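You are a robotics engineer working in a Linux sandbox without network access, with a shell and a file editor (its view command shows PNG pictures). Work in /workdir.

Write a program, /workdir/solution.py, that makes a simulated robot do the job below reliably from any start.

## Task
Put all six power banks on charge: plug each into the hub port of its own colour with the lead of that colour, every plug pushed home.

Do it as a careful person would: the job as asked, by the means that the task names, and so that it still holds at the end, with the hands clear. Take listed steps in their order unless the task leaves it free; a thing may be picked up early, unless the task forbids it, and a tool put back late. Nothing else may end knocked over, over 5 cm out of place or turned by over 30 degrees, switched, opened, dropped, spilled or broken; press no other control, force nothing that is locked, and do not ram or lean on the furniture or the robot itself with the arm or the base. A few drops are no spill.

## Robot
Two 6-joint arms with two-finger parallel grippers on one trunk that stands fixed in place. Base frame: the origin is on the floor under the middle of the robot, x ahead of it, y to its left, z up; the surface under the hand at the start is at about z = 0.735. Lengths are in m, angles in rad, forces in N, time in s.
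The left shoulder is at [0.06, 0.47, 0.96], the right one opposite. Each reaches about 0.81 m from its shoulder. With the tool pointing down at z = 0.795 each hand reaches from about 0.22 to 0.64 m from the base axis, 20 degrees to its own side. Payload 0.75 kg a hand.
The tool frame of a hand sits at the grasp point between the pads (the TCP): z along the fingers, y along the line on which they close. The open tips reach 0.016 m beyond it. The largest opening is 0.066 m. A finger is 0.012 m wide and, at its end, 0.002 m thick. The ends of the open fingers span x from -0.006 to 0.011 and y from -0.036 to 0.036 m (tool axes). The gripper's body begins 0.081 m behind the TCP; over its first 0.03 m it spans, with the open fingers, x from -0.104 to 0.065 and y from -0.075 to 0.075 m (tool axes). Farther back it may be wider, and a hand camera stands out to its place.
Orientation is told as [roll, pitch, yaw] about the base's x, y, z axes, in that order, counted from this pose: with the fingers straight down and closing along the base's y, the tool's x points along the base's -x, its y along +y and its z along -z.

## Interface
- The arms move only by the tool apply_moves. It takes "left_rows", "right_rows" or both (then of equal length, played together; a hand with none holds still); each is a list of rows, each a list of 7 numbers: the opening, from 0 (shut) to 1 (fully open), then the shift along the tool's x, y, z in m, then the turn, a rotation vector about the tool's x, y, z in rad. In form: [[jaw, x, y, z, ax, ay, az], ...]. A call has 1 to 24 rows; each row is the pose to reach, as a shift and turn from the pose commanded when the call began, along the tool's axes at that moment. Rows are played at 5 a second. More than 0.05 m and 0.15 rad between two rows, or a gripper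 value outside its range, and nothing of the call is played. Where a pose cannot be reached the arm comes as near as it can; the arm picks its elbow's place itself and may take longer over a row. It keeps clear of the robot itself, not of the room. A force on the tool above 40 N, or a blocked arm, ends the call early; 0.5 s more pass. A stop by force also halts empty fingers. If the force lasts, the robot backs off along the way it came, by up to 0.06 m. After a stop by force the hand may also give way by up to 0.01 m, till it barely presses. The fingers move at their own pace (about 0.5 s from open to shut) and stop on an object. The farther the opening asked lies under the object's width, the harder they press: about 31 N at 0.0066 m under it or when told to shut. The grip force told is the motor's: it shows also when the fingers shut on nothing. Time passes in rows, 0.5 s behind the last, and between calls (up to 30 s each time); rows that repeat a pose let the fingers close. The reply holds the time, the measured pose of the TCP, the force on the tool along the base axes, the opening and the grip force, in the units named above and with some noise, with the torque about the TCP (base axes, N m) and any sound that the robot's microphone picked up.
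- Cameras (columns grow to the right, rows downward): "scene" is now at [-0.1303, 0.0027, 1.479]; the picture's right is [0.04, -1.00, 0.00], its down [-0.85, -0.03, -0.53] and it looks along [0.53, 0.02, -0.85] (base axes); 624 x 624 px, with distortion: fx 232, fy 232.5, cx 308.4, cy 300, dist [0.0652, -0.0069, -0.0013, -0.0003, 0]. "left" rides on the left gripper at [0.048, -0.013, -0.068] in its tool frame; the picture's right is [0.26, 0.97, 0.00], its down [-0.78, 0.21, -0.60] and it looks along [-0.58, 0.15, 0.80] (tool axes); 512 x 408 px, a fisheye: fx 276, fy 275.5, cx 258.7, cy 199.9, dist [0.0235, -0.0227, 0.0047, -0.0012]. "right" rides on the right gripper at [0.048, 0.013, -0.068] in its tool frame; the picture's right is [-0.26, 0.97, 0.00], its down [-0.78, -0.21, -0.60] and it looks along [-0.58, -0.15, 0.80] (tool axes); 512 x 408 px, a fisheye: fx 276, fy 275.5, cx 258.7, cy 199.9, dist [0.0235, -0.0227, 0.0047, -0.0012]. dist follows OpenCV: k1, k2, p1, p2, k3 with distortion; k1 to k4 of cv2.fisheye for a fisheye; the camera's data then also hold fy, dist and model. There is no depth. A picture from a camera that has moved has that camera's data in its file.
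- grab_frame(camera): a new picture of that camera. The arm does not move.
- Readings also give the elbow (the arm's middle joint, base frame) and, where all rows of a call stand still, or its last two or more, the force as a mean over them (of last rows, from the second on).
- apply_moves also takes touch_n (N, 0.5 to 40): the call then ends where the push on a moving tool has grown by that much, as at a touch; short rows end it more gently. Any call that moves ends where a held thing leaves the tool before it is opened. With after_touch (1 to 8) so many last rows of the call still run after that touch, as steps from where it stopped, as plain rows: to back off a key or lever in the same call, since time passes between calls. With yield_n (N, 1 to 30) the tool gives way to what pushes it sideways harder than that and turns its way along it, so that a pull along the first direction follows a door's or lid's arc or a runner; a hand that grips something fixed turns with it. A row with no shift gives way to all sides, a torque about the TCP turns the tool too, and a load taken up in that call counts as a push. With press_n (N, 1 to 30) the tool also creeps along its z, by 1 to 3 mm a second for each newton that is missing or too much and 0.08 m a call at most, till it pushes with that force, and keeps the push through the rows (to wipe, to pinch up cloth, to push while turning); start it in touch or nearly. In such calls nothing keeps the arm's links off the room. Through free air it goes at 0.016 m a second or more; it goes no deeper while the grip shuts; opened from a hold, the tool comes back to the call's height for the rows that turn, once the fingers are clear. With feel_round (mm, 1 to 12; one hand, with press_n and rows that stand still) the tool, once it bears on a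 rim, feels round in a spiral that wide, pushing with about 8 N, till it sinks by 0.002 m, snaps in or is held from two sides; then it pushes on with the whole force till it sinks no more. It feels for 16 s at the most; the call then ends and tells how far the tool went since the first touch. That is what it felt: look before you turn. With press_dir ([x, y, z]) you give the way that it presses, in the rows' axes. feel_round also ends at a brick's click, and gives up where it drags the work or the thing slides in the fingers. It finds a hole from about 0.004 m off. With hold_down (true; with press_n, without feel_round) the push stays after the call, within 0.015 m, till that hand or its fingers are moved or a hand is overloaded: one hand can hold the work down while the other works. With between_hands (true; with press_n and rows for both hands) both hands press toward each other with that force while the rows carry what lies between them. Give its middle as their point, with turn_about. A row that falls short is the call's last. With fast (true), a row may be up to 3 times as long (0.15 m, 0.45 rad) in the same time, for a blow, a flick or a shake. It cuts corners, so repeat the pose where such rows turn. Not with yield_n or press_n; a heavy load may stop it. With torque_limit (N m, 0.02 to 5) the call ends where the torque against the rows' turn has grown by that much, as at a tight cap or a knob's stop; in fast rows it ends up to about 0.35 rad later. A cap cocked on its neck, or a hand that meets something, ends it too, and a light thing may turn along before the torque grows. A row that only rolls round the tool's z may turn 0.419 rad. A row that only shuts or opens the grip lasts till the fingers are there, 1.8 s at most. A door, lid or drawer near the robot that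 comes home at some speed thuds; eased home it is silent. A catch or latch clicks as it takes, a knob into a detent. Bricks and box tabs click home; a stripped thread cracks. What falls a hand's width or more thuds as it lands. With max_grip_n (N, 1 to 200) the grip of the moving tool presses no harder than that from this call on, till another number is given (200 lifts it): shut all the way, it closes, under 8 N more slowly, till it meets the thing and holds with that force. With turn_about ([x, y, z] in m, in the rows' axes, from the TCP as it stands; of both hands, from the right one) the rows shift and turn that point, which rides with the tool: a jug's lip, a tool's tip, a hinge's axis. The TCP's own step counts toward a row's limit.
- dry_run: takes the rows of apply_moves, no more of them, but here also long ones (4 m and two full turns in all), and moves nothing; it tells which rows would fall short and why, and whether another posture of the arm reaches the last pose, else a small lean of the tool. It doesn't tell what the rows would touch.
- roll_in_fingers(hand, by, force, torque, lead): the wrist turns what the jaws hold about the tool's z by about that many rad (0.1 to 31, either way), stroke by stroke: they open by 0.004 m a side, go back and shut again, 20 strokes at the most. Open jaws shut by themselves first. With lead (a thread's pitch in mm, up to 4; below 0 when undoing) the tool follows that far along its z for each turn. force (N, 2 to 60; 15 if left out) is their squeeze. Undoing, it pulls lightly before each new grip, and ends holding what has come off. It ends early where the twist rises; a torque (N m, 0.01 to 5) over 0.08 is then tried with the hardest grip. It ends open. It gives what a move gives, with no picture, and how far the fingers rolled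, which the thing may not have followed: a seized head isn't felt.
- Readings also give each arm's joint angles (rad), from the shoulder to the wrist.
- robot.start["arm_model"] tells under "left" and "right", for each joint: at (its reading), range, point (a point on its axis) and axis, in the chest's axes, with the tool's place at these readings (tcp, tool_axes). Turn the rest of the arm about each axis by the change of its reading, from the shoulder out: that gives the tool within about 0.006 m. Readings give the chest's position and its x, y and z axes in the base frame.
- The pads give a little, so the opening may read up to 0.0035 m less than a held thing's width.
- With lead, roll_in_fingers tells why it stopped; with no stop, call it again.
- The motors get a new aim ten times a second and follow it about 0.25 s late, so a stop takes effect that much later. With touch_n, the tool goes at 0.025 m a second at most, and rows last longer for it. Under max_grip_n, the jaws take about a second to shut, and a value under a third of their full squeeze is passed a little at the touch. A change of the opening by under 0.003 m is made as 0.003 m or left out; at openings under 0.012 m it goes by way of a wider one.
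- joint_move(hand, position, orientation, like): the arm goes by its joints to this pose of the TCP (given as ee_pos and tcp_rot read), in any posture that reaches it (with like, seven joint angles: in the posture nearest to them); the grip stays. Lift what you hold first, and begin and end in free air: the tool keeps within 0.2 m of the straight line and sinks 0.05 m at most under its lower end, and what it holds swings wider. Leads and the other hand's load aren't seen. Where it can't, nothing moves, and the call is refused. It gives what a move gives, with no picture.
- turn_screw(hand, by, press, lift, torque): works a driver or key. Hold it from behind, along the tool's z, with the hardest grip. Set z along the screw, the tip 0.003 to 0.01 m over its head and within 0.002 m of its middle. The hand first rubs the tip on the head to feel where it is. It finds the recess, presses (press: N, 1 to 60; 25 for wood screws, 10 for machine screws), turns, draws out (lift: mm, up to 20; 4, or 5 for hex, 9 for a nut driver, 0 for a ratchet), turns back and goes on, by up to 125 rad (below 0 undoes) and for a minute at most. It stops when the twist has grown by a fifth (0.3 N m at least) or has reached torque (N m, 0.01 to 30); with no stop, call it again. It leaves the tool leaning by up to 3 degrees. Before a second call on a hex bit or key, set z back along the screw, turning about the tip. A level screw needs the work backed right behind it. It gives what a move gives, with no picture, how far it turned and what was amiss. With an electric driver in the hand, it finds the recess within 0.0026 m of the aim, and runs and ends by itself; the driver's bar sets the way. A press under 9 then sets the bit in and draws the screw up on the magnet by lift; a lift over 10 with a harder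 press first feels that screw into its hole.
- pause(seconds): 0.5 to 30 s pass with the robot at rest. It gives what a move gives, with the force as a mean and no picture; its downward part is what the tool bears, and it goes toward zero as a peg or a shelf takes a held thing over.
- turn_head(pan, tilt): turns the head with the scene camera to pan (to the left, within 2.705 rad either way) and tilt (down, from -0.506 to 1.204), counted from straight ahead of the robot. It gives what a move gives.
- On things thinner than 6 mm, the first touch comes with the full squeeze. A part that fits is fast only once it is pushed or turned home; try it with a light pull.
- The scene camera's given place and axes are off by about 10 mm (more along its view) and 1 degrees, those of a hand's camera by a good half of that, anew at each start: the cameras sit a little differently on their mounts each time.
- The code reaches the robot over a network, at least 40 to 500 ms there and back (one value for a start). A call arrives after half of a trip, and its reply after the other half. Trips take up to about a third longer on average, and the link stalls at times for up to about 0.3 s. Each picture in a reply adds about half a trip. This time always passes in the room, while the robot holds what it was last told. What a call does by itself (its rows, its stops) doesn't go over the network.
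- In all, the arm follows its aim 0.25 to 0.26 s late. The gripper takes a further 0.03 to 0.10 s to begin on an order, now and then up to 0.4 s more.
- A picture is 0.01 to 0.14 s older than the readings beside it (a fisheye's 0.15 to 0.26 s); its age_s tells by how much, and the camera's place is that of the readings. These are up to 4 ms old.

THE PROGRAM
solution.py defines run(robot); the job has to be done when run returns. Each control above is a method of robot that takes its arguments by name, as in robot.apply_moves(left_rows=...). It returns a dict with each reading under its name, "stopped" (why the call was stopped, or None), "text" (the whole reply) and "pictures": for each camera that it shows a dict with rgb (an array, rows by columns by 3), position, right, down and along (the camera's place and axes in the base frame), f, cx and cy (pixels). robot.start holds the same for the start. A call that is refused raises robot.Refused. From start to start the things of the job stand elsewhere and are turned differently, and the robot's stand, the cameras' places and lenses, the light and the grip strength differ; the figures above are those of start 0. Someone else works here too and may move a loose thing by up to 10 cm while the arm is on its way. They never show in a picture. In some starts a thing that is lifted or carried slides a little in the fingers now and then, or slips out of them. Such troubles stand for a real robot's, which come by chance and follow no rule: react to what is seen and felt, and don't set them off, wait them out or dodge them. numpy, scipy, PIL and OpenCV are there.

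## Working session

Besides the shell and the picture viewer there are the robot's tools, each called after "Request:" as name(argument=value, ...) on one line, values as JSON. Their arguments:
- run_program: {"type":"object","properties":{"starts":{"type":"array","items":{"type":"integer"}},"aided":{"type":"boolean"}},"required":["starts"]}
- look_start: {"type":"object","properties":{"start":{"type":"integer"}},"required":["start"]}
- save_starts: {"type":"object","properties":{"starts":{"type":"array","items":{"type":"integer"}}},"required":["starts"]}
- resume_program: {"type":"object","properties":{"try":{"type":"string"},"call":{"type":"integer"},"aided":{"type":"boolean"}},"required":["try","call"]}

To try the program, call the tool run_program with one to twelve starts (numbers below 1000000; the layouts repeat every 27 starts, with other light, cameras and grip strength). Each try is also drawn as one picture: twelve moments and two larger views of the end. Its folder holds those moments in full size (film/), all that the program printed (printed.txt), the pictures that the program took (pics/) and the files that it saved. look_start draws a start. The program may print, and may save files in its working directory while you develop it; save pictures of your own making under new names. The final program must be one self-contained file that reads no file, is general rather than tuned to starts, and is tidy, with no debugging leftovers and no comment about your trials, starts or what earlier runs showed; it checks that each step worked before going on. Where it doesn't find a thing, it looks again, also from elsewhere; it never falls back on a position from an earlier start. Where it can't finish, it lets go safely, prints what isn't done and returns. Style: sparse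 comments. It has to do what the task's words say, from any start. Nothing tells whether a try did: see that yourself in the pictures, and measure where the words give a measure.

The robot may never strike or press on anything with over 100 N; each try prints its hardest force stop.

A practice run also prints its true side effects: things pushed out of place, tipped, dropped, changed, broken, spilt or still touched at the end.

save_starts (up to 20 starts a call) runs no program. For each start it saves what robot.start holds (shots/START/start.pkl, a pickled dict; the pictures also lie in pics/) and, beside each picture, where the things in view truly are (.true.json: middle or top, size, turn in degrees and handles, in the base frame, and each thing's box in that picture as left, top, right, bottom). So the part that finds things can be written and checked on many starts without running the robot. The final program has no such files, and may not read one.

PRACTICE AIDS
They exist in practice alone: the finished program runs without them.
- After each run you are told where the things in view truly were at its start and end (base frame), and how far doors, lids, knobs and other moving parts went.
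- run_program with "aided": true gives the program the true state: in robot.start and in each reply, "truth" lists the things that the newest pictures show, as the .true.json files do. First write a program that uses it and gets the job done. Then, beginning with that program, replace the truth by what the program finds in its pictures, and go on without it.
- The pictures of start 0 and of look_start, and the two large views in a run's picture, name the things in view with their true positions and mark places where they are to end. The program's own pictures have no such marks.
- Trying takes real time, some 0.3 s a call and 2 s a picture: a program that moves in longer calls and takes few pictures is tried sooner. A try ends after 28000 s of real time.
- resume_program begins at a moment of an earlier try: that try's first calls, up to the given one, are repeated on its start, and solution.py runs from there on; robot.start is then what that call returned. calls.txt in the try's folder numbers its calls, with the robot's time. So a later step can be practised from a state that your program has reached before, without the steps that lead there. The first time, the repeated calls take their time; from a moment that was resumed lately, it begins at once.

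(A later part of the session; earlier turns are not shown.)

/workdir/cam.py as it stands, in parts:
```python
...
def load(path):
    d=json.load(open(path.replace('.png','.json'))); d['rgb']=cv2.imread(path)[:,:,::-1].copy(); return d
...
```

```bash
cd /workdir; sed -n 620,900p src/g_job.py; cat src/h_run.py
```

```text
        self.station = flat(*T[:2, 3], TABLE + port(key)[2, 3], heading(T)) @ inv(port(key))

    def sight(self, arm, key, hold, S, tag, rough=False):
        """The plug's pose in the hand, the station's pose and the port's, all from one picture."""
        self.check_grip(arm, key)
        pic = shot(arm, tag, 1)
        hold = self.fit_hold(pic, arm, key, hold)
        pic.hidden |= plug_outline(pic, arm.tool @ hold, key[1], grow=1)
        S, P = self.fit_port(pic, key, S, rough)
        log('  %-5s' % tag, self.holdinfo, self.portinfo, 'hold', hold[:3, 3] * 1e3, '%.1f' % (np.arctan2(hold[2, 0], -hold[0, 0]) / DEG), 'tip', show(inv(P) @ arm.tool @ hold @ pose(BLADE[key[1]][0] * EX)))  #D
        return hold, S, P

    def stroke(self, arm, aim, axis):
        """Backs off and comes up to a commanded pose in one even move, so that the joints' friction repeats."""
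        back = moved(aim, -STAND_OFF * axis)
        arm.play(steps(arm.aim, back, 0.01, 0.05) + [back] + steps(back, aim, 0.004, 1) + [aim])

    def line_up(self, arm, key, hold, S, P, offset):
        """Brings the tip of the blade into the mouth of the port."""
        tip = pose(BLADE[key[1]][0] * EX)
        wanted = lambda depth: P @ pose(np.r_[depth, offset]) @ inv(hold @ tip)
        arm.move(wanted(-0.006), step=0.004)
        for k in range(9):
            hold, S, P = self.sight(arm, key, hold, S, 'al%d' % k)
            miss = untwist(inv(P @ pose(np.r_[0, offset])) @ arm.tool @ hold @ tip)
            if abs(miss[1:3]).max() < 0.0007 + 0.0001 * k and miss[0] > -0.0015 and norm(miss[3:]) < 0.05 + 0.003 * k:
                return hold, S, P
            change = gap(arm.tool, wanted(0.0005 if k else -0.0005)) * (0.7 if k else 1)
            self.stroke(arm, pose(arm.aim[:3, 3] + change[:3], rot(change[3:]) @ arm.aim[:3, :3]), P[:3, 0])
        raise Snag(f"could not line up the {name(key)}")

    def push(self, arm, key, P, depth):
        """Pushes straight in, harder while nothing gives; tells whether the plug snapped home."""
        axis, start, lag, snaps = P[:3, 0], arm.read, arm.lag, arm.snaps
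        stage, gone = 0, 0.0
        while stage < len(FORCES) and arm.snaps == snaps and depth + gone < BLADE[key[1]][0] + 0.006:
            if FORCES[stage] > 10 and depth + gone < 0.002 or -arm.force @ axis > HARDEST:
                break
            arm.lean(moved(start, (gone + 0.0005) * axis), FORCES[stage] * axis, lag)
            shift = put(arm.read, 0.013 * EZ) - put(start, 0.013 * EZ)
            log('   push %.1f' % FORCES[stage], shift @ P[:3, :3] * 1e3, 'F', arm.force @ P[:3, :3], *txt(arm))  #D
            stage += shift @ axis - gone < 0.0012
            gone = shift @ axis
        arm.lean(moved(start, gone * axis), -axis, lag)
        self.pushes[key] += stage == len(FORCES)
        return arm.snaps > snaps

    def press_home(self, arm, key, hold, S, P):
        """Pushes till the plug snaps in, three times at most; tells whether it is in far enough to be let go."""
        blade, snaps = BLADE[key[1]][0], arm.snaps
        depth = (inv(P) @ arm.tool @ hold)[0, 3] + blade
        try:
            for _ in range(3):
                if self.push(arm, key, P, depth):
                    break
                hold, S, P = self.sight(arm, key, hold, S, 'end', True)
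                miss = untwist(inv(P) @ arm.tool @ hold @ pose(blade * EX))
                if miss[0] < 0.0011 or abs(miss[1]) > (0.0014 if miss[0] < 0.0035 else 0.003) or abs(miss[2]) > 0.003:
                    return False
                if norm(miss[3:]) > 0.06:
                    self.straighten(arm, key, hold, P)
                depth = max(miss[0], 0.0025)
            else:
                if depth < 0.6 * blade:
                    return False
        except Snag as trouble:
            print(trouble)
            self.pushes[key] += arm.adrift
        self.pushes[key] += 2 * (arm.snaps > snaps)
        return True

    def straighten(self, arm, key, hold, P):
        """Sets a plug that stands in its port square with it."""
        out = (inv(P) @ arm.tool @ hold)[0, 3]
        arm.move(P @ pose(out * EX) @ inv(hold), step=0.004)

    @contextmanager
    def braced(self, worker, key):
        """Holds the hub down with the other hand where a push toward one of its ends would slide it round."""
        arm = self.arms[worker is self.arms[0]]
        spot = plan_brace(arm, key, self.station) if abs(port(key)[1, 3]) > MIDDLE_PORTS else None
        if spot is None:
            yield
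            return
        self.go(arm, moved(spot, 0.04 * EZ), 0.04)
        pic = shot(arm, 'brace')
        self.anchor(pic)
        spot = moved(spot, gap(spot, arm.tool @ arm.mount @ inv(pic.cam) @ spot)[:3])
        arm.move(moved(spot, 0.015 * EZ), moved(spot, 0.004 * EZ), jaw=0, step=0.008)
        lag = arm.lag
        try:
            arm.lean(arm.as_read(spot), -BRACE * EZ, lag)
            log('  brace', arm.hand, show(inv(self.station) @ spot @ pose(TIP * EZ)), gap(spot, arm.tool)[:3] * 1e3, arm.force)  #D
            yield
        finally:
            arm.lean(arm.read, np.zeros(3), lag)
            arm.move(moved(arm.tool, 0.04 * EZ), step=0.015)

    def dock(self, arm, key, hold):
        """Puts a held plug into its port and lets go; if it won't enter, it is laid back at its berth."""
        S = self.station
        self.pushes[key] = 0
        try:
            hold, S, P = self.sight(arm, key, hold, S, 'entry', True)
            self.offered.add(key)
            arm.move(stand_off(key, S) @ inv(hold), step=0.012)
            with self.braced(arm, key):
                hold, S, P = self.sight(arm, key, hold, S, 'down', True)
                for offset in ((0, 0), (0, 0), (0, 0.0012), (0, -0.0012)):
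                    hold, S, P = self.line_up(arm, key, hold, S, P, np.array(offset))
                    if self.press_home(arm, key, hold, S, P):
                        return self.release(arm)
                    arm.move(stand_off(key, S) @ inv(hold), step=0.004)
            raise Snag(f"the {name(key)} did not go in")
        except Snag:
            if arm.jaw == 0 and arm.width > 0.005:
                X = S @ flat(-0.036, berth(key[0])[1] + 0.028 * (1 - 2 * key[1]), BODY[key[1]][2] / 2, 0)
                way = [stand_off(key, S), S @ port(key) @ pose(-(0.036 + port(key)[0, 3]) * EX), moved(X, 0.02 * EZ)]
                arm.move(*(T @ inv(hold) for T in way), step=0.008)
                self.lay_down(arm, key, hold, X)
            raise

    def redock(self, key, X):
        """Takes a plug that stands part of the way in its port, and pushes it home."""
        log('AGAIN', name(key))  #D
        plan = self.port_plan(key)
        X = self.confirmed(key, self.fit_seated(self.approach(key, plan, X), key)[0])
        arm, hold = plan.arm, self.pick(key, plan, X)
        try:
            with self.braced(arm, key):
                hold, S, P = self.sight(arm, key, hold, self.station, 'again', True)
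                self.straighten(arm, key, hold, P)
                self.press_home(arm, key, *self.sight(arm, key, hold, S, 'again'))
        finally:
            self.release(arm)
        self.inspect(key, arm)

    def port_plan(self, key):
        options = [(dock_effort(arm, key, usual_hold(key[1], tilt), self.room(key)) + (tilt - 0.45) ** 2, arm, tilt) for arm in self.arms for tilt in TILTS]
        cost, arm, tilt = min(options, key=lambda option: option[0])
        return Plan(cost, arm, tilt, False, None, True)

    def inspect(self, key, arm=None):
        """Looks at a port and notes whether its plug is home; tells the plug's pose if it is only part of the way in."""
        plan, X, pushed = self.port_plan(key), None, self.pushes[key] >= 2
        for view in ([None] if arm else []) + [(0.075 - 0.03 * key[1], 0), (0.04, 0.012), (0.04, -0.012), (0.02, 0)]:
            if view:
                arm, at = plan.arm, self.station @ port(key) @ pose(view[1] * EY)
                self.travel(arm, moved(grip_pose(at, key[1], plan.tilt), view[0] * EZ), 0.04, key)
            else:
                arm.open_to(0.04)
            fit, off = self.fit_seated(shot(arm, 'seat'), key)
            if fit.share > 0.55 and fit.count > 12:
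                if pushed and off[0, 3] > -0.002 and norm(rotvec(off)) < 0.09:
                    self.home.add(key)
                    self.offered.discard(key)
                    return None
                X, pushed = fit.pose, pushed and X is None
                if not pushed:
                    break
        self.home.discard(key)
        (self.offered.discard if X is None else self.offered.add)(key)
        self.guess[key] = put(self.station, (-0.05, port(key)[1, 3], 0))[:2]
        self.pushes[key] = min(self.pushes[key], 1)
        return X

    # ------------------------------------------------------------ the whole

    def bring(self, key, plan, again=False):
        """Takes a plug from the table to its port, or to a place on the way."""
        log('PLAN', name(key), 'cost %.2f' % plan.cost, plan.arm.hand, plan.tilt, plan.turned, 'dock' if plan.docks else show(inv(self.station) @ plan.goal), 'from', show(inv(self.station) @ self.seen[key].pose))  #D
        self.last = key
        self.fails[key] += not again
        before = self.seen[key].pose
        pic = self.approach(key, plan, before)
        self.hide_plugs(pic, self.station, self.room().plugs, 0.004)
        X = self.confirmed(key, refind_plug(pic, key, before))
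        if on_side(X) != on_side(before):
            self.seen[key] = self.seen[key]._replace(pose=X)
            plan = None if again else self.plan(key)
            if plan is None:
                raise Snag(f"found no grip on the {name(key)} as it lies")
            return self.bring(key, plan, True)
        back = min((0.7, 0.55, 0.4, 0.82), key=lambda back: crowding(pic, key, X, back) + 0.03 * abs(back - 0.7))
        hold = self.pick(key, plan, X, back)
        self.tips[key] += on_side(X)
        self.carry(key, plan, hold)
        self.fails[key] = 0
        if plan.docks:
            self.dock(plan.arm, key, hold)
            self.inspect(key, plan.arm)
        else:
            self.lay_down(plan.arm, key, hold, plan.goal)

    def begin(self, colour):
        """Clears a loose lead's lane, brings the lead to its berth, or from there plugs in its first end; tells whether it found a way."""
        view = self.study(colour, lambda: self.berthed(colour))
        for other in self.in_lane(colour):
            log('NOTE', COLOURS[other], 'is in the lane of', COLOURS[colour])  #D
            if self.shift(other, *self.study(other)):
                return True
        key = self.loose(colour)[0]
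        direct = self.neat(colour) and self.fails[key] < 2 and plan_direct(self.arms, key, self.seen[key].pose, self.room())
        if direct and self.berthed(colour):
            self.bring(key, direct)
            return True
        arrived = any(self.off_berth(colour, self.seen[end].pose) < 0.12 for end in self.fresh & {key, mate(key)})
        if arrived and self.landings[colour] > 1 + (self.tips[key] + self.tips[mate(key)]) // 2:
            return False
        log('   lies', *[show(inv(self.station) @ self.seen[k].pose) + ' %.2f' % self.seen[k].crowd for k in self.loose(colour) if k in self.fresh])  #D
        return self.shift(colour, *view, direct)

    def step(self, colour):
        """Brings a lead a step nearer to being plugged in."""
        if self.unsure:
            self.find_station()
        for key in ((colour, WIDE), (colour, NARROW)):
            doubt = self.fails[mate(key)] if key in self.home else key in self.pushes and key not in self.seen
            X = self.inspect(key) if doubt or key in self.offered else None
            if X is not None:
                self.last = key
                return self.redock(key, X)
        if colour in self.unplugged() and self.moves[colour] < MOVES and self.begin(colour):
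            return
        if self.loose(colour):
            self.locate(self.loose(colour))
            keys = self.loose(colour)
            for key in keys:
                plan = self.plan(key) if key in self.fresh and self.fails[key] % 3 < 2 else None
                if plan:
                    return self.bring(key, plan)
            self.last = keys[self.tries[colour] % len(keys)]
            self.fails[self.last] += 1
            self.tug(self.last)

    def attempt(self, action, *args):
        try:
            action(*args)
            return True
        except (Snag, self.robot.Refused) as trouble:
            print(f"{trouble}; trying again")
            self.recover()
            return False

    def set_up(self):
        for arm in self.arms:
            arm.move(self.rest_pose(arm))
        for arm in self.arms:
            if arm.mount is None:
                self.calibrate(arm)
        self.find_station()
        self.find_edge()
        self.survey()

    def work(self):
        if not any(self.attempt(self.set_up) for _ in range(3)):
            return
        while self.queue():
            while self.queue():
                colour = self.queue()[0]
                self.tries[colour] += 1
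                done = self.attempt(self.step, colour)
                self.snags[colour] = 0 if done else self.snags[colour] + 1
                if done: log('HOME' if self.last in self.home else 'STEP', name(self.last), CALLS[0])  #D
                if sum(self.tries.values()) > len(self.home) + LIMIT[0]: return  #D
            for key in sorted(self.home):
                any(self.attempt(self.inspect, key) for _ in range(2))
            log('CHECKED', len(self.home), CALLS[0])  #D

    def finish(self):
        self.recover()
        for arm in self.arms:
            self.attempt(self.go, arm, self.rest_pose(arm), FULL)


def run(robot):
    job = Job(robot)
    job.work()
    job.finish()
    missing = [name(key) for key in KEYS if key not in job.home]
    print("Not plugged in: " + ", ".join(missing) if missing else "All six power banks are on charge.")
```

```bash
cd /workdir; cat t_play.py summ.py dev.py res.py ed.py; python3 t_play.py 037_start3 36 80
```

```text
from dev import *
P=pickle.load(open(sorted(glob.glob('runs/'+sys.argv[1]+'*'))[0]+'/plays.pkl','rb'))
lo,hi=int(sys.argv[2]),int(sys.argv[3])
np.set_printoptions(precision=1,linewidth=250)
for p in P:
    if lo<=p['n']<=hi: print(p['n'],p['hand'][0],'read',p['read'][:3,3]*1e3,'z',p['read'][:3,2]*100,'aim',p['last'][-1][:3,3]*1e3,'F',p['force'],'q',np.array(p['raw'])*57.3,'lag',p['lag']*1e3)
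import sys,re,glob
def summ(f,only=False):
    out=[]; line=''; al=0; pushes=[]; gl=0
    def flush():
        nonlocal line,al,pushes
        if al: line+=' al%d'%al; al=0
        if pushes: line+=' push<%s,%s>%s'%(pushes[-1][0],pushes[-1][1],'*' if any(p[2] for p in pushes) else ''); pushes=[]
    for l in open(f):
        calls=re.findall(r'\[(\d+)\]',l); t=re.sub(r'^(\[\d+\])+','',l).strip()
        if calls: n=calls[-1]
        if t.startswith('PLAN'):
            m=re.match(r'PLAN (\w+) (\w+) plug cost (\S+) (\w+) (\S+) (\w+) (dock|\S)',t); line+='[%s] %s%s c%s %s %s%s%s:'%(n,m[2][0],m[1][0].upper(),m[3],m[4][0],m[5],' T'*(m[6]=='True'),'' if m[7]=='dock' else ' RELAY')
        elif t.startswith(('mid','near','open')): line+=' '+t[0]+(t.split()[1][1:] if t.split()[1][0]=='0' else '1')
        elif re.match(r'al\d',t):
            if pushes: flush()
            al+=1
        elif t.startswith('push'):
            m=re.match(r'push (\S+) \[ *(\S+)',t); pushes.append((m[1],m[2],'snap' in t))
        elif t.startswith('seat'):
            flush(); m=re.search(r'p (\d+) (\S+) \[ *(\S+)',t); line+=' seat(%s,%s,%s)'%(m[1],m[2],m[3])
        elif t.startswith(('HOME','STEP')):
            flush(); w=t.split(); out.append(line+' '+w[0]+' '+w[2][0]+w[1][0].upper()); line=''
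        elif t.startswith('EDGE') or 'ing again' in t or 'Traceback' in t or 'Error' in t or t.startswith('NOTE'):
            flush(); out.append(line+' !! [%s] '%n+t.replace('; trying again','')); line=''
        elif t.startswith(('TUG','AGAIN')): w=t.split(); line+='[%s] %s %s%s %s'%(n,w[0],w[2][0],w[1][0].upper(),' '.join(w[4:6]))
        elif t.startswith('FERRY'): line+='[%s] '%n+re.sub(r'\.\d?| (?= )','',t)
        elif t.startswith('line'): line+=' L'+t.split()[2]+t.split()[3][0]+' '
        elif t.startswith('tug'): line+=' '+' '.join(t.split()[2:6])
        elif t.startswith('CHECKED'): out.append(line+' '+t); line=''
        elif t.startswith('SHORT'): flush(); line+=' '+t[:70]
        elif t.startswith('RESULT'): out.append(t)
        if 'SLID' in t: line+=' SLID'
    for l in out:
        if not only or not re.search(r'^( L\w+ )*\[\d+\] \w\w c\S+ \w \S+: m\S+ n\S+ o\S+ al\d push<[^>]*>\* seat\([^)]*\) HOME',l): print(l)
if __name__=='__main__':
    only='-q' in sys.argv
    for a in sys.argv[1:]:
        for d in sorted(glob.glob('runs/'+a+('*' if '_' not in a else ''))): print('==',d[5:]); summ(d+'/printed.txt',only)
import glob,pickle,json,sys,os
src=''.join(open(f).read() for f in sorted(glob.glob('/workdir/src/*.py')))
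open('/workdir/tmp/all.py','w').write(src)
exec(compile(src,'/workdir/tmp/all.py','exec'))
def loadpic(path):
    d=json.load(open(path.replace('.png','.json'))); d['rgb']=cv2.imread(path)[:,:,::-1].copy(); return Picture(d)
from mont import mont
np.set_printoptions(suppress=True,linewidth=200,precision=3)
def topic(d):
    p=Picture(dict(rgb=d['rgb'],f=d['lens'][0][0],fy=d['lens'][0][1],cx=d['lens'][1][0],cy=d['lens'][1][1],dist=d['lens'][2],model='fisheye',position=d['cam'][:3,3],right=d['cam'][:3,0],down=d['cam'][:3,1],along=d['cam'][:3,2]))
    if d.get('mount') is not None: p.hidden=finger_shadow(p,d['mount'],d['width'],2)
    return p
def log(*a): print(*a)
def show(T): return '%s %s'%(T[:3,3]*1e3,rotvec(T)/DEG)
def shots(run):
    if isinstance(run,int): run=sorted(glob.glob('/workdir/runs/%03d_*'%run))[0]
    elif not run.startswith('/'): run=sorted(glob.glob('/workdir/runs/'+run+'*'))[0]
    L=pickle.load(open(run+'/shots.pkl','rb')); out={}
    F=sorted([f for f in glob.glob(run+'/pics/*.png') if 'scene' not in f],key=lambda f:int(os.path.basename(f).split('_')[0]))[-len(L):]
    for d,f in zip(L,F):
        assert d['hand'] in os.path.basename(f)
        d['file']=f; out[d['n']]=d
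    return out
def getpic(d):
    if 'rgb' not in d: d['rgb']=cv2.imread(d['file'])[:,:,::-1].copy()
    return topic(d)

def sheet(S,ns,out,cols=3,scale=0.8,crop=None,over=None):
    ims=[]
    for n in ns:
        d=S[n]; p=getpic(d); im=d['rgb'].copy()
        if over: im=over(d,p,im)
        im=np.ascontiguousarray(im[::-1,::-1])
        if crop: im=im[crop[1]:crop[3],crop[0]:crop[2]]
        im=cv2.resize(np.ascontiguousarray(im),None,fx=scale,fy=scale,interpolation=cv2.INTER_CUBIC if scale>1 else cv2.INTER_AREA)
        cv2.putText(im,'%d %s'%(n,d['tag']),(3,14),0,0.5,(0,255,255),1); ims.append(im)
    mont(ims,out,cols,1.0,flip=False)
# python3 res.py RUN CALL [colours to work on]: builds solution.py for resuming that try at that call
import sys,pickle,subprocess,re
from dev import shots
run,call=sys.argv[1],int(sys.argv[2]); S=shots(run)
n=min(k for k in S if k>call); d=S[n]
st=pickle.load(open('shots/%d/start.pkl'%(int(re.search(r'start(\d+)',run)[1])%27),'rb'))
keep={k:st[k] for k in ('arm_model','chest position','chest axes')}
only=[int(c) for c in sys.argv[3]] if len(sys.argv)>3 else list(range(6))
open('tmp/xres.py','w').write('''
_init=Job.__init__
def init(self,robot):
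    robot.start=dict(robot.start)
    print('resume keys',[k for k in ('arm_model','chest position') if k in robot.start])
    for k,v in %r.items(): robot.start.setdefault(k,v)
    _init(self,robot); self.home=%r; self.offered=%r
    for k in self.home: self.pushes[k]=2
    for c in range(6):
        if c not in %r: self.tries[c]=25; LIMIT[0]+=25
    LIMIT[0]-=len(self.home)+6
    for a in self.arms: self.rise(a)
Job.__init__=init
'''%(keep,d['home'],d['offered'],only))
subprocess.run('python3 build.py xlib.py tmp/xres.py',shell=True); print(d['home'],d['offered'])
def sub(f,a,b,cnt=1):
    f='/workdir/src/'+f+'.py'; s=open(f).read(); assert a in s,(f,a); open(f,'w').write(s.replace(a,b) if cnt==0 else s.replace(a,b,cnt))
def cut(f,a,b,new):
    f='/workdir/src/'+f+'.py'; s=open(f).read(); i=s.index(a); j=s.index(b,i) if b else len(s); open(f,'w').write(s[:i]+new+s[j:])
37 r read [ 591.  -530.9  906.7] z [  3.9  -0.4 -99.9] aim [ 593.4 -532.7  909.4] F [-11.8   1.1  -1.1] q [-6.5 38.   0.  62.3  0.  77.5 -7.9] lag [-4.9 -4.9 17.6 21.4 -8.  -6.5]
39 r read [ 592.3 -366.1  911.3] z [  4.2  -0.8 -99.9] aim [ 594.9 -369.9  911.1] F [-13.4  -2.5  -1.6] q [11.4 39.7  0.  58.4 -0.9 79.7  9.5] lag [ 2.1 -5.9  9.7 15.7 -1.3 -6.8]
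41 r read [ 453.7 -351.8  907.9] z [   2.8   -1.3 -100. ] aim [ 451.1 -352.8  912.3] F [10.1  3.  -1.4] q [ 17.3  14.9   0.  100.2  -1.3  63.7  16.2] lag [ -6.8  21.1 -15.6  16.5   6.3 -15.8]
43 r read [ 360.1 -488.9 1055.6] z [  4.7  -1.5 -99.9] aim [ 361.8 -489.1 1061.9] F [ 1.7 -0.1 -4.5] q [ -3.2 -12.8   0.  104.9  -0.6  85.2  -4.9] lag [ -7.6   5.9  14.7  12.   -3.8 -11.3]
44 l read [298.1 237.1 909.7] z [  6.8  -1.8 -99.8] aim [298.3 234.1 909.6] F [-5.5  5.1 -0. ] q [ 45.6   0.4   0.  119.7  -2.5  56.5  45.6] lag [-4.1 -5.6  6.5 -3.2  1.3  2.1]
46 l read [243.5 243.4 784.3] z [-18.   -2.7 -98.3] aim [238.4 247.  780. ] F [ 1.5 -1.7  4.5] q [ 45.3  16.9   0.  129.2  13.   40.8 126. ] lag [ -2.9  -7.4 -14.   -3.4   7.5   0.4]
48 l read [233.1 248.2 773.7] z [-18.4  -2.1 -98.3] aim [227.1 250.8 768.6] F [ 1.9 -1.5  4.7] q [ 46.1  17.7   0.  131.4  13.8  38.1 125.9] lag [ -6.6 -14.3  -9.2  -6.9   4.7  -1.1]
49 l read [231.2 248.9 771.5] z [-18.7  -1.6 -98.2] aim [226.1 251.2 767.3] F [ 1.5 -0.2  4.1] q [ 46.3  18.1   0.  131.5  13.8  38.  125.9] lag [ -5.2 -12.6  -6.8  -6.5   1.7   0. ]
50 l read [231.6 248.1 762.1] z [-19.1  -1.3 -98.2] aim [230.7 247.2 758.8] F [-4.8  4.4  5.4] q [ 46.3  20.1   0.  131.2  14.2  36.7 125.4] lag [ -2.2 -11.3  -0.2  -9.8  11.6   5.1]
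51 l read [231.7 247.8 760.6] z [-19.1  -1.3 -98.2] aim [230.7 247.2 757.3] F [-4.1  4.9  4.6] q [ 46.3  20.4   0.  131.1  14.3  36.4 125.4] lag [ -1.9 -10.9  -0.9  -9.5  11.4   7.2]
52 l read [231.4 247.8 758.7] z [-19.1  -1.3 -98.2] aim [230.7 247.2 755.8] F [-4.3  4.1  5.4] q [ 46.3  20.8   0.  131.1  14.5  36.1 125.2] lag [-1.6 -9.7 -0.5 -8.2 10.3  6. ]
53 l read [231.8 247.5 757.9] z [-19.1  -1.3 -98.2] aim [230.7 247.2 754.3] F [-3.8  4.6  5. ] q [ 46.3  20.9   0.  131.   14.5  35.9 125.2] lag [ -1.6 -11.4  -1.9  -9.8  13.    7.9]
54 l read [231.6 247.5 755.9] z [-19.1  -1.3 -98.2] aim [230.7 247.2 752.8] F [-4.1  3.2  5.7] q [ 46.4  21.3   0.  131.   14.6  35.6 125.1] lag [-0.9 -9.9 -1.6 -9.6 11.3  8.2]
55 l read [231.8 247.3 754. ] z [-19.1  -1.3 -98.2] aim [230.7 247.2 751.3] F [-4.7  4.5  5.1] q [ 46.4  21.7   0.  131.   14.8  35.2 125. ] lag [-0.7 -8.3 -2.2 -9.4  9.7  8.4]
56 l read [231.8 247.  752.1] z [-18.9  -1.3 -98.2] aim [230.7 247.2 749.8] F [-3.   4.9  5.5] q [ 46.4  22.1   0.  130.9  14.9  34.9 124.8] lag [-0.  -6.9 -2.6 -9.1  7.9  8.2]
57 l read [232.2 246.3 751.2] z [-18.8  -1.6 -98.2] aim [230.7 247.2 748.3] F [-2.7  1.4  4.4] q [ 46.4  22.3   0.  130.9  15.   34.5 124.6] lag [ 0.2 -9.  -2.8 -7.8  6.8  7.2]
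58 l read [232.3 246.6 750.5] z [-18.9  -1.4 -98.2] aim [230.7 247.2 746.8] F [-2.2  3.4  4. ] q [ 46.4  22.4   0.  130.9  15.   34.5 124.6] lag [ -0.4 -11.4  -3.2 -10.4  11.3   9.6]
59 l read [232.2 246.6 750. ] z [-18.9  -1.4 -98.2] aim [230.7 247.2 746.8] F [-2.6  3.6  4.5] q [ 46.4  22.5   0.  130.8  15.   34.5 124.6] lag [ -0.1  -9.5  -3.8 -10.2  10.7   9.5]
60 l read [232.3 246.5 750. ] z [-18.9  -1.4 -98.2] aim [230.7 247.2 745.3] F [-3.1  3.6  4.8] q [ 46.4  22.5   0.  130.8  15.   34.5 124.6] lag [ -0.2 -14.4  -3.8 -12.2  15.3  11.8]
61 l read [232.4 246.1 749.9] z [-18.9  -1.4 -98.2] aim [230.7 247.2 743.8] F [-2.1  3.2  4. ] q [ 46.4  22.6   0.  130.8  15.1  34.5 124.6] lag [  0.2 -18.7  -4.4 -13.2  19.8  13.9]
62 l read [232.5 245.9 749.9] z [-18.9  -1.4 -98.2] aim [230.7 247.2 743.8] F [-2.5  3.5  3.6] q [ 46.4  22.6   0.  130.8  15.1  34.5 124.6] lag [  0.4 -18.5  -5.  -13.1  19.9  14. ]
63 l read [232.6 245.8 749.9] z [-18.9  -1.4 -98.2] aim [230.7 247.2 742.3] F [-3.2  3.   3.2] q [ 46.4  22.6   0.  130.7  15.1  34.5 124.6] lag [  0.3 -23.3  -5.3 -15.2  24.9  16.4]
64 l read [232.7 245.7 749.9] z [-18.8  -1.4 -98.2] aim [230.7 247.2 740.8] F [-1.5  3.   3. ] q [ 46.4  22.6   0.  130.7  15.1  34.5 124.6] lag [  0.5 -28.4  -5.  -17.5  28.9  19.1]
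65 l read [232.8 245.6 749.9] z [-18.8  -1.6 -98.2] aim [230.7 247.2 740.8] F [-1.8  2.2  3. ] q [ 46.5  22.6   0.  130.7  15.1  34.5 124.6] lag [  0.6 -28.6  -5.  -16.8  28.2  18.5]
66 l read [231.9 246.1 761.1] z [-19.2  -1.3 -98.1] aim [230.8 247.9 756.6] F [ 3.3 -4.4 -7.8] q [ 46.5  20.5   0.  130.7  14.3  36.8 125.5] lag [  1.3 -10.3  -9.7  -6.8  22.    7.2]
67 l read [231.9 246.3 761.1] z [-19.1  -1.2 -98.2] aim [230.8 247.9 756.6] F [ 4.8 -5.1 -6.1] q [ 46.5  20.5   0.  130.8  14.3  36.7 125.8] lag [  1.4 -10.8  -8.7  -7.8  21.   13.3]
68 l read [237.1 247.7 796.5] z [-19.4  -0.  -98.1] aim [239.9 246.2 793.6] F [-2.1  0.3 -6.8] q [ 45.8  14.7   0.  129.4  11.6  44.4 128. ] lag [  5.8 -12.2   5.4  -8.3  11.5  11.3]
69 l read [266.6 247.4 903.2] z [-20.7   1.2 -97.8] aim [268.5 247.8 902.1] F [-0.6 -0.6 -5.8] q [ 42.2   3.7   0.  117.8   8.1  68.  129.9] lag [ 5.   2.5 -6.1 -0.8 15.4  6.1]
70 l read [281.2 251.7 909.7] z [  4.7   0.2 -99.9] aim [280.3 253.2 904.6] F [ 7.  -6.9 -1.5] q [ 45.9  -2.5   0.  123.2  -2.4  57.5  46.5] lag [  1.9   0.6 -20.9  -0.1  29.    9.1]
72 l read [237.1 249.6 789.1] z [-19.  -5. -98.] aim [233.6 254.5 777.1] F [ 1.5 -1.7  4.1] q [ 44.3  14.9   0.  131.4  15.1  40.6 131.7] lag [  3.2 -33.7 -14.3  -8.9  31.1  12.5]
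74 l read [225.4 248.9 775.5] z [-19.5  -4.2 -98. ] aim [221.5 254.  763.9] F [ 1.6 -1.2  4.7] q [ 46.1  16.7   0.  133.   16.3  37.4 131.8] lag [  2.6 -35.9 -10.4 -10.   25.   15.5]
75 l read [225.8 249.6 772.2] z [-20.3  -3.7 -97.8] aim [225.4 252.9 762.6] F [-5.6  6.1  2. ] q [ 45.9  17.6   0.  132.6  16.3  37.5 131.9] lag [  6.8 -30.5  -5.2  -9.3  26.6  16.9]
76 l read [227.1 250.3 763. ] z [-19.9  -3.9 -97.9] aim [223.2 256.  752. ] F [ 1.4 -2.2  5. ] q [ 45.7  19.3   0.  132.7  17.   35.7 130.8] lag [  5.3 -33.7 -11.8 -13.1  25.8  14.6]
77 l read [226.9 250.7 761. ] z [-20.1  -3.7 -97.9] aim [223.2 256.  750.5] F [ 0.7 -1.   4.6] q [ 45.7  19.7   0.  132.7  17.1  35.4 130.6] lag [  4.6 -31.9 -11.8 -13.3  26.4  14. ]
78 l read [226.9 250.7 760. ] z [-20.1  -3.7 -97.9] aim [223.2 256.  749. ] F [ 1.4 -1.5  4.7] q [ 45.6  19.9   0.  132.7  17.2  35.2 130.5] lag [  4.5 -33.8 -11.3 -14.   27.7  15. ]
79 l read [227.  250.8 758.2] z [-19.9  -3.7 -97.9] aim [223.2 256.  747.5] F [ 2.  -1.8  4.9] q [ 45.6  20.2   0.  132.7  17.3  34.8 130.3] lag [  4.1 -33.4 -10.3 -13.8  24.9  15.6]
80 l read [227.1 251.3 756.4] z [-20.1  -3.8 -97.9] aim [223.2 256.  746. ] F [ 0.5 -1.5  5. ] q [ 45.6  20.5   0.  132.8  17.5  34.5 130.1] lag [  2.9 -33.   -9.3 -13.6  24.5  12.8]
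```

```bash
cd /workdir; python3 - <<'E'
import pickle,glob,numpy as np
np.set_printoptions(precision=1,suppress=True,linewidth=200)
P=pickle.load(open('runs/037_start3/plays.pkl','rb'))
for p in P:
    if 56<=p['n']<=200 and p['hand']=='left': print(p['n'],p['read'][:3,3]*1e3,(p['aim'][:3,3]-p['read'][:3,3])*1e3,p['force'],[t for t in p['text'] if t.strip()])
E
cat src/e_room.py; grep -n "PLATFORM\|def body_gap" -A3 src/b_hand.py | head -60
```

```text
56 [231.8 247.  752.1] [-1.1  0.2 -2.3] [-3.   4.9  5.5] []
57 [232.2 246.3 751.2] [-1.5  0.9 -2.9] [-2.7  1.4  4.4] []
58 [232.3 246.6 750.5] [-1.6  0.6 -3.7] [-2.2  3.4  4. ] []
59 [232.2 246.6 750. ] [-1.5  0.6 -3.2] [-2.6  3.6  4.5] []
60 [232.3 246.5 750. ] [-1.6  0.7 -4.7] [-3.1  3.6  4.8] []
61 [232.4 246.1 749.9] [-1.7  1.1 -6.1] [-2.1  3.2  4. ] []
62 [232.5 245.9 749.9] [-1.8  1.3 -6.1] [-2.5  3.5  3.6] []
63 [232.6 245.8 749.9] [-1.9  1.4 -7.6] [-3.2  3.   3.2] []
64 [232.7 245.7 749.9] [-2.   1.5 -9.1] [-1.5  3.   3. ] []
65 [232.8 245.6 749.9] [-2.1  1.6 -9.1] [-1.8  2.2  3. ] []
66 [231.9 246.1 761.1] [-1.1  1.8 -4.5] [ 3.3 -4.4 -7.8] []
67 [231.9 246.3 761.1] [-1.1  1.6 -4.5] [ 4.8 -5.1 -6.1] []
68 [237.1 247.7 796.5] [ 2.8 -1.5 -2.9] [-2.1  0.3 -6.8] []
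69 [266.6 247.4 903.2] [ 1.9  0.4 -1.1] [-0.6 -0.6 -5.8] []
70 [281.2 251.7 909.7] [-0.9  1.5 -5.1] [ 7.  -6.9 -1.5] []
72 [237.1 249.6 789.1] [ -3.5   4.9 -12. ] [ 1.5 -1.7  4.1] []
74 [225.4 248.9 775.5] [ -3.9   5.1 -11.6] [ 1.6 -1.2  4.7] []
75 [225.8 249.6 772.2] [-0.4  3.3 -9.6] [-5.6  6.1  2. ] []
76 [227.1 250.3 763. ] [ -3.9   5.7 -11. ] [ 1.4 -2.2  5. ] []
77 [226.9 250.7 761. ] [ -3.7   5.3 -10.5] [ 0.7 -1.   4.6] []
78 [226.9 250.7 760. ] [ -3.7   5.3 -11. ] [ 1.4 -1.5  4.7] []
79 [227.  250.8 758.2] [ -3.8   5.2 -10.7] [ 2.  -1.8  4.9] []
80 [227.1 251.3 756.4] [ -3.9   4.7 -10.4] [ 0.5 -1.5  5. ] []
81 [226.7 251.1 754.9] [ -3.5   4.9 -10.4] [ 0.7 -1.2  4.7] []
82 [226.7 251.3 753.6] [ -3.5   4.7 -10.6] [ 1.5 -2.6  4.9] []
83 [226.4 251.3 751.8] [ -3.2   4.7 -10.3] [-0.1 -2.   4.6] []
84 [226.4 251.4 751.3] [ -3.2   4.6 -11.3] [ 0.9 -1.9  4.4] []
85 [226.3 251.7 750.6] [ -3.1   4.3 -10.6] [-0.5  0.   4.8] []
86 [226.3 251.7 750.6] [ -3.1   4.3 -12.1] [-0.8 -0.1  3.7] []
87 [226.3 251.7 750.5] [ -3.1   4.3 -13.5] [-0.9  0.8  4.2] []
88 [226.  252.1 750.1] [ -2.8   3.9 -13.1] [-2.4  2.1  2.8] []
89 [226.  252.3 750. ] [ -2.8   3.7 -14.5] [-1.6  3.1  2.3] []
90 [226.  252.3 750. ] [ -2.8   3.7 -16. ] [-2.5  2.5  2.8] []
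91 [226.3 251.8 749.9] [ -3.1   4.2 -15.9] [ 1.5 -1.9  1.7] []
92 [222.8 254.6 764.5] [ -1.1   2.8 -12.1] [ 4.  -5.2 -8.3] []
93 [222.4 255.  764.6] [ -0.7   2.4 -12.2] [ 4.3 -5.3 -7.8] []
94 [225.8 261.5 801.7] [  3.2  -0.9 -10.2] [-2.3  0.3 -8. ] []
95 [252.7 263.1 904.2] [ 2.4  1.2 -8.7] [ 0.3 -0.5 -6.3] []
96 [281.3 254.1 910.9] [  0.2   1.6 -11.3] [ 6.6 -7.6 -0.9] []
98 [345.3 280.  812.1] [ -2.2   3.5 -21. ] [1.6 0.  4.5] []
100 [342.  274.3 761.1] [ -1.    1.1 -18.1] [-1.7  1.3  4.2] []
102 [343.6 269.5 757.9] [ -0.1  -0.3 -17.3] [-7.3  5.6  6.4] []
103 [339.3 272.  791.7] [ 3.1 -3.3 -6.6] [-1.   1.  -8.2] []
104 [338.3 270.4 903.6] [ 0.7  1.4 -5.9] [-0.2 -0.2 -5.8] []
105 [276.2 252.4 914.8] [ -1.4   2.6 -11.3] [ 6.  -6.5 -0.4] []
107 [229.1 247.2 783.5] [ -2.6   4.1 -17.7] [ 1.7 -1.6  4.3] []
109 [226.1 243.7 772.8] [ -4.7   3.8 -16.8] [ 1.6 -1.7  4. ] []
110 [226.  241.1 777.3] [  0.6  -0.9 -10.3] [ 2.6 -2.3 -5.7] []
111 [223.3 244.1 762.9] [  0.3   2.3 -16.3] [-4.5  3.3  4.6] []
112 [223.8 244.4 761.2] [ -0.2   2.  -16.1] [-3.5  3.1  3.3] []
113 [224.2 243.7 759.9] [ -0.6   2.7 -16.3] [-3.5  2.8  4.5] []
114 [224.4 243.4 758. ] [ -0.8   3.  -15.9] [-1.1  1.5  4.4] []
115 [224.4 243.5 756.8] [ -0.8   2.9 -16.2] [-2.   2.4  4.4] []
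116 [224.5 243.7 755.6] [ -0.9   2.7 -16.5] [-2.3  0.9  4.5] []
117 [224.6 243.8 754.6] [ -1.    2.6 -17. ] [-0.7  1.4  4.8] []
118 [224.5 244.3 752.8] [ -0.9   2.1 -16.7] [-2.4  3.   4.5] []
119 [224.6 244.6 750.6] [ -1.    1.8 -16. ] [-2.4  2.4  5.2] []
120 [224.5 244.8 750.2] [ -0.9   1.6 -15.6] [-3.5  3.7  3.8] []
121 [224.3 244.8 748.9] [ -0.7   1.6 -15.8] [-3.5  2.8  6.3] []
122 [224.3 244.9 748.5] [ -0.7   1.5 -16.9] [-3.4  3.8  8.9] []
123 [225.2 244.5 747.8] [ -1.6   1.9 -16.2] [-1.8  2.6  6.7] []
124 [225.2 244.6 747.6] [ -1.6   1.8 -17.5] [-1.1  3.6  9.2] []
125 [225.3 244.4 747.4] [ -1.7   2.  -17.3] [-3.   3.7  9.1] []
126 [221.4 247.9 758.2] [ -2.    2.7 -11.2] [ 4.3 -5.4 -7.6] []
127 [221.1 249.  758.3] [ -1.7   1.6 -11.3] [ 5.2 -5.5 -7.4] []
128 [229.2 249.9 790.9] [ 3.7 -1.4 -9. ] [-1.   1.4 -7.3] []
129 [257.3 251.5 905.3] [ 2.1  0.4 -8. ] [-0.2 -0.2 -6.6] []
130 [275.1 255.  912.1] [ -0.5   1.  -11.7] [ 7.3 -7.6 -0.6] []
132 [222.4 258.4 785.1] [ -3.1   5.4 -18.1] [ 2.  -0.4  4.8] []
134 [211.6 263.8 773.2] [ -4.7   5.4 -17.4] [ 2.7 -0.1  3.5] []
135 [219.4 277.6 807.1] [  3.8   0.1 -10.2] [-2.  -0.4 -8.2] []
136 [246.8 278.4 905.1] [ 2.8  1.  -8.8] [-1.4 -1.2 -6.7] []
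137 [273.9 254.9 910.4] [ -1.2   1.3 -12.3] [ 7.  -6.7 -0.6] []
139 [350.7 243.5 797.9] [ -3.5   4.5 -17.9] [ 1.8 -0.8  4.4] []
141 [352.  230.7 759.6] [  1.2  -0.5 -17. ] [-4.2  5.3  4.5] []
143 [355.3 224.8 759.2] [  0.6   0.  -17. ] [-6.6  6.2  5.8] []
144 [350.  226.3 796.8] [ 2.6 -2.6 -6.8] [ 0.4  0.3 -7.5] []
145 [347.4 228.  903. ] [ 2.5 -0.6 -5. ] [ 1.  -0.8 -6.9] []
146 [363.  160.  900.1] [  0.3  -0.1 -14.8] [-6.6  6.6 -0.8] []
148 [298.6 156.1 781.7] [ -2.6   3.8 -17.4] [ 0.8 -2.2  5.1] []
150 [293.7 149.9 769.6] [ -0.1  -1.4 -14.2] [-4.3  7.2  3.9] []
151 [291.4 153.3 808. ] [ 2.  -3.9 -5.1] [ 0.7  0.9 -7.4] []
152 [289.2 156.6 904.8] [ 1.5 -2.3 -4.6] [ 0.7  0.1 -6.8] []
153 [348.6 165.8 905.5] [  1.9   0.1 -14.5] [-7.   7.2 -0.1] []
155 [299.  155.3 788. ] [ -2.8   2.6 -21. ] [ 1.4 -2.4  4.2] []
157 [292.1 150.3 770.8] [  0.3  -2.  -17.1] [-3.7  6.1  3.7] []
158 [290.6 153.  808.1] [ 1.8 -3.1 -5.6] [-1.1  0.8 -7.8] []
159 [288.7 158.  903.9] [ 1.4 -3.4 -4.4] [ 0.1 -1.9 -6.8] []
160 [348.7 166.4 903. ] [  2.6  -0.7 -14.1] [-6.9  6.9  0.8] []
162 [407.6 198.  805.9] [ -0.1   2.2 -19.4] [ 1.5 -1.3  4.1] []
164 [414.3 181.2 762.2] [  1.4  -0.3 -17.3] [-5.7  4.9  6.6] []
166 [417.1 176.1 762.2] [  1.7   0.8 -17.8] [-6.2  6.1  5.6] []
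167 [404.7 177.9 797.9] [ 0.  -0.7 -7.5] [ 6.6 -6.5 -6.5] []
168 [404.5 178.2 904.1] [ 1.6 -1.7 -2.9] [ 0.6 -0.8 -7.1] []
169 [351.3 165.  909.6] [ 2.3 -0.6 -4.7] [ 0.1 -1.  -6.4] []
171 [299.4 156.7 780. ] [ -3.2   3.7 -18.2] [ 2.  -1.4  4.7] []
173 [293.2 149.6 769.4] [ -0.5  -0.6 -15.7] [-3.7  6.1  4.1] []
174 [290.7 153.2 808.3] [ 2.4 -3.2 -5.5] [-0.3  0.3 -7.6] []
175 [289.6 156.1 904.7] [ 0.8 -1.3 -4.7] [ 0.  -1.9 -6.1] []
176 [347.8 168.8 903.4] [  2.9  -1.2 -14.2] [-5.5  5.3  0.7] []
178 [302.1 161.4 785.6] [ -3.2   1.3 -18.7] [ 0.1 -0.4  4.2] []
180 [295.1 157.8 771.5] [ -0.5  -2.9 -16.9] [-3.   5.4  4.4] []
181 [293.2 158.8 811.4] [ 1.9 -4.1 -6. ] [ 0.4 -0.2 -7.7] []
182 [291.3 160.3 906.9] [ 1.8 -1.6 -7. ] [ 0.5 -0.1 -6.1] []
183 [346.  166.7 902. ] [  3.3  -0.4 -15.7] [-6.9  7.4 -0.2] []
185 [408.7 155.7 799.1] [ -2.7   1.9 -19.6] [ 0.7 -1.3  3.6] []
187 [416.8 133.3 761.1] [  0.    0.7 -18.1] [-4.7  5.1  8.2] []
189 [419.1 132.4 758.2] [  1.3   1.9 -15.8] [-4.   6.1  4.5] []
190 [397.9 130.7 788.8] [-0.7 -0.  -6.2] [ 5.4 -8.3 -7. ] []
191 [396.  132.3 905. ] [ 2.3 -3.1 -3.6] [ 0.2  0.4 -7.1] []
192 [281.5 327.5 916.8] [ -0.8   2.2 -13.8] [ 6.8 -4.8 -1.8] []
194 [219.6 315.3 804.7] [0. 0. 0.] [ 1.8 -0.2  4.3] ["left hand out of reach, approached as far as the arm can: row 19 (row 19: the arm would meet the robot's body; short by 0.019 m and 0.0 rad)"]
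195 [223.3 331.4 823.2] [ 5.8 -1.3  6.2] [-1.6 -0.4 -8.2] []
196 [250.4 333.  896.9] [ 4.5 -1.6  7.1] [ 0.7 -0.7 -7. ] []
198 [263.3 336.9 895.6] [ 0.6 -1.7 -0.6] [ 0.8 -0.5  4.5] []
200 [229.4 317.2 774.6] [ 0.1 -1.4  0.5] [ 2.5 -0.3  5.1] []


# ---------------------------------------------------------------- room for the hand

HUB = (((0, -0.186, -0.02), (0.161, 0.186, 0.057)), ((0.04, -0.18, 0.05), (0.161, 0.18, 0.092)))
PLATFORM = ((-1, -1, 0.6), (0.171, 1, 0.83))
BALLS = np.array([(x, side * y, z, radius) for side in (1, -1) for x, y, z, radius in (
    (0.005, 0.034, 0.01, 0.009), (0.001, 0.034, -0.02, 0.022), (0.009, 0.045, -0.051, 0.024), (0.004, 0.06, -0.086, 0.022),
    (0.053, 0.012, -0.082, 0.013), (-0.085, 0, -0.1, 0.03), (0, 0, -0.14, 0.04))])
Room = namedtuple("Room", "station plugs edge")


def lattice(lo, hi, spacing):
    return np.stack(np.meshgrid(*(np.linspace(a, b, int((b - a) / spacing) + 2) for a, b in zip(lo, hi))), -1).reshape(-1, 3)


def hand_points(width):
    """Points on the fingers, and points on the rest of the hand, in the tool's axes."""
    fingers = [finger_corner(width, side, which, z) for side in (1, -1) for which in ("front", "back", "front out", "back out")
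               for z in np.linspace(TIP, -0.03, 6)]
    roots = lattice((-0.025, -width / 2 - 0.028, -0.06), (0.024, width / 2 + 0.028, -0.035), 0.02)
    bar = lattice((-0.04, -0.075, -0.15), (0.04, 0.075, -0.081), 0.03)
    spine = lattice((-0.104, -0.035, -0.17), (0.07, 0.035, -0.081), 0.035)
    camera = lattice((0.035, -0.035, -0.08), (0.07, 0.035, -0.06), 0.025)
    return np.array(fingers), np.vstack([roots, bar, spine, camera])


def box_gap(P, lo, hi):
    return np.linalg.norm(np.maximum(np.maximum(lo - P, P - hi), 0), axis=-1) + np.minimum(np.maximum(lo - P, P - hi).max(-1), 0)


def body_gap(poses):
    """For each tool pose, the distance of the fully open hand from the robot's platform and the feet of its arms."""
    P = put_all(poses, BALLS[:, :3])
    foot = np.hypot(P[..., 0] - 0.06, abs(P[..., 1]) - 0.47) - np.interp(P[..., 2], (0.855, 0.96), (0.115, 0.065))
    return (np.minimum(box_gap(P, *PLATFORM), foot) - BALLS[:, 3]).min(1)


def plug_box(key):
    """The room that a plug in its port takes, down to what lies under it."""
    (x, y, z), (length, width, height) = port(key)[:3, 3], BODY[key[1]]
    return (x - length - BOOT[0] - 0.008, y - width / 2, z - 0.04), (x, y + width / 2, z + height / 2)


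def clearance(poses, width, room):
    """For each tool pose, the hand's distance from the hub and its plugs, and but for the fingers from the table."""
    fingers, rest = (put_all(np.array(poses), P) for P in hand_points(width))
    points = np.concatenate([fingers, rest], 1)
    local = put(inv(room.station), points)
    gaps = [box_gap(local, *box).min(1) for box in HUB + tuple(map(plug_box, room.plugs))]
    return np.min(gaps + [rest[..., 2].min(1) - TABLE], 0)
```

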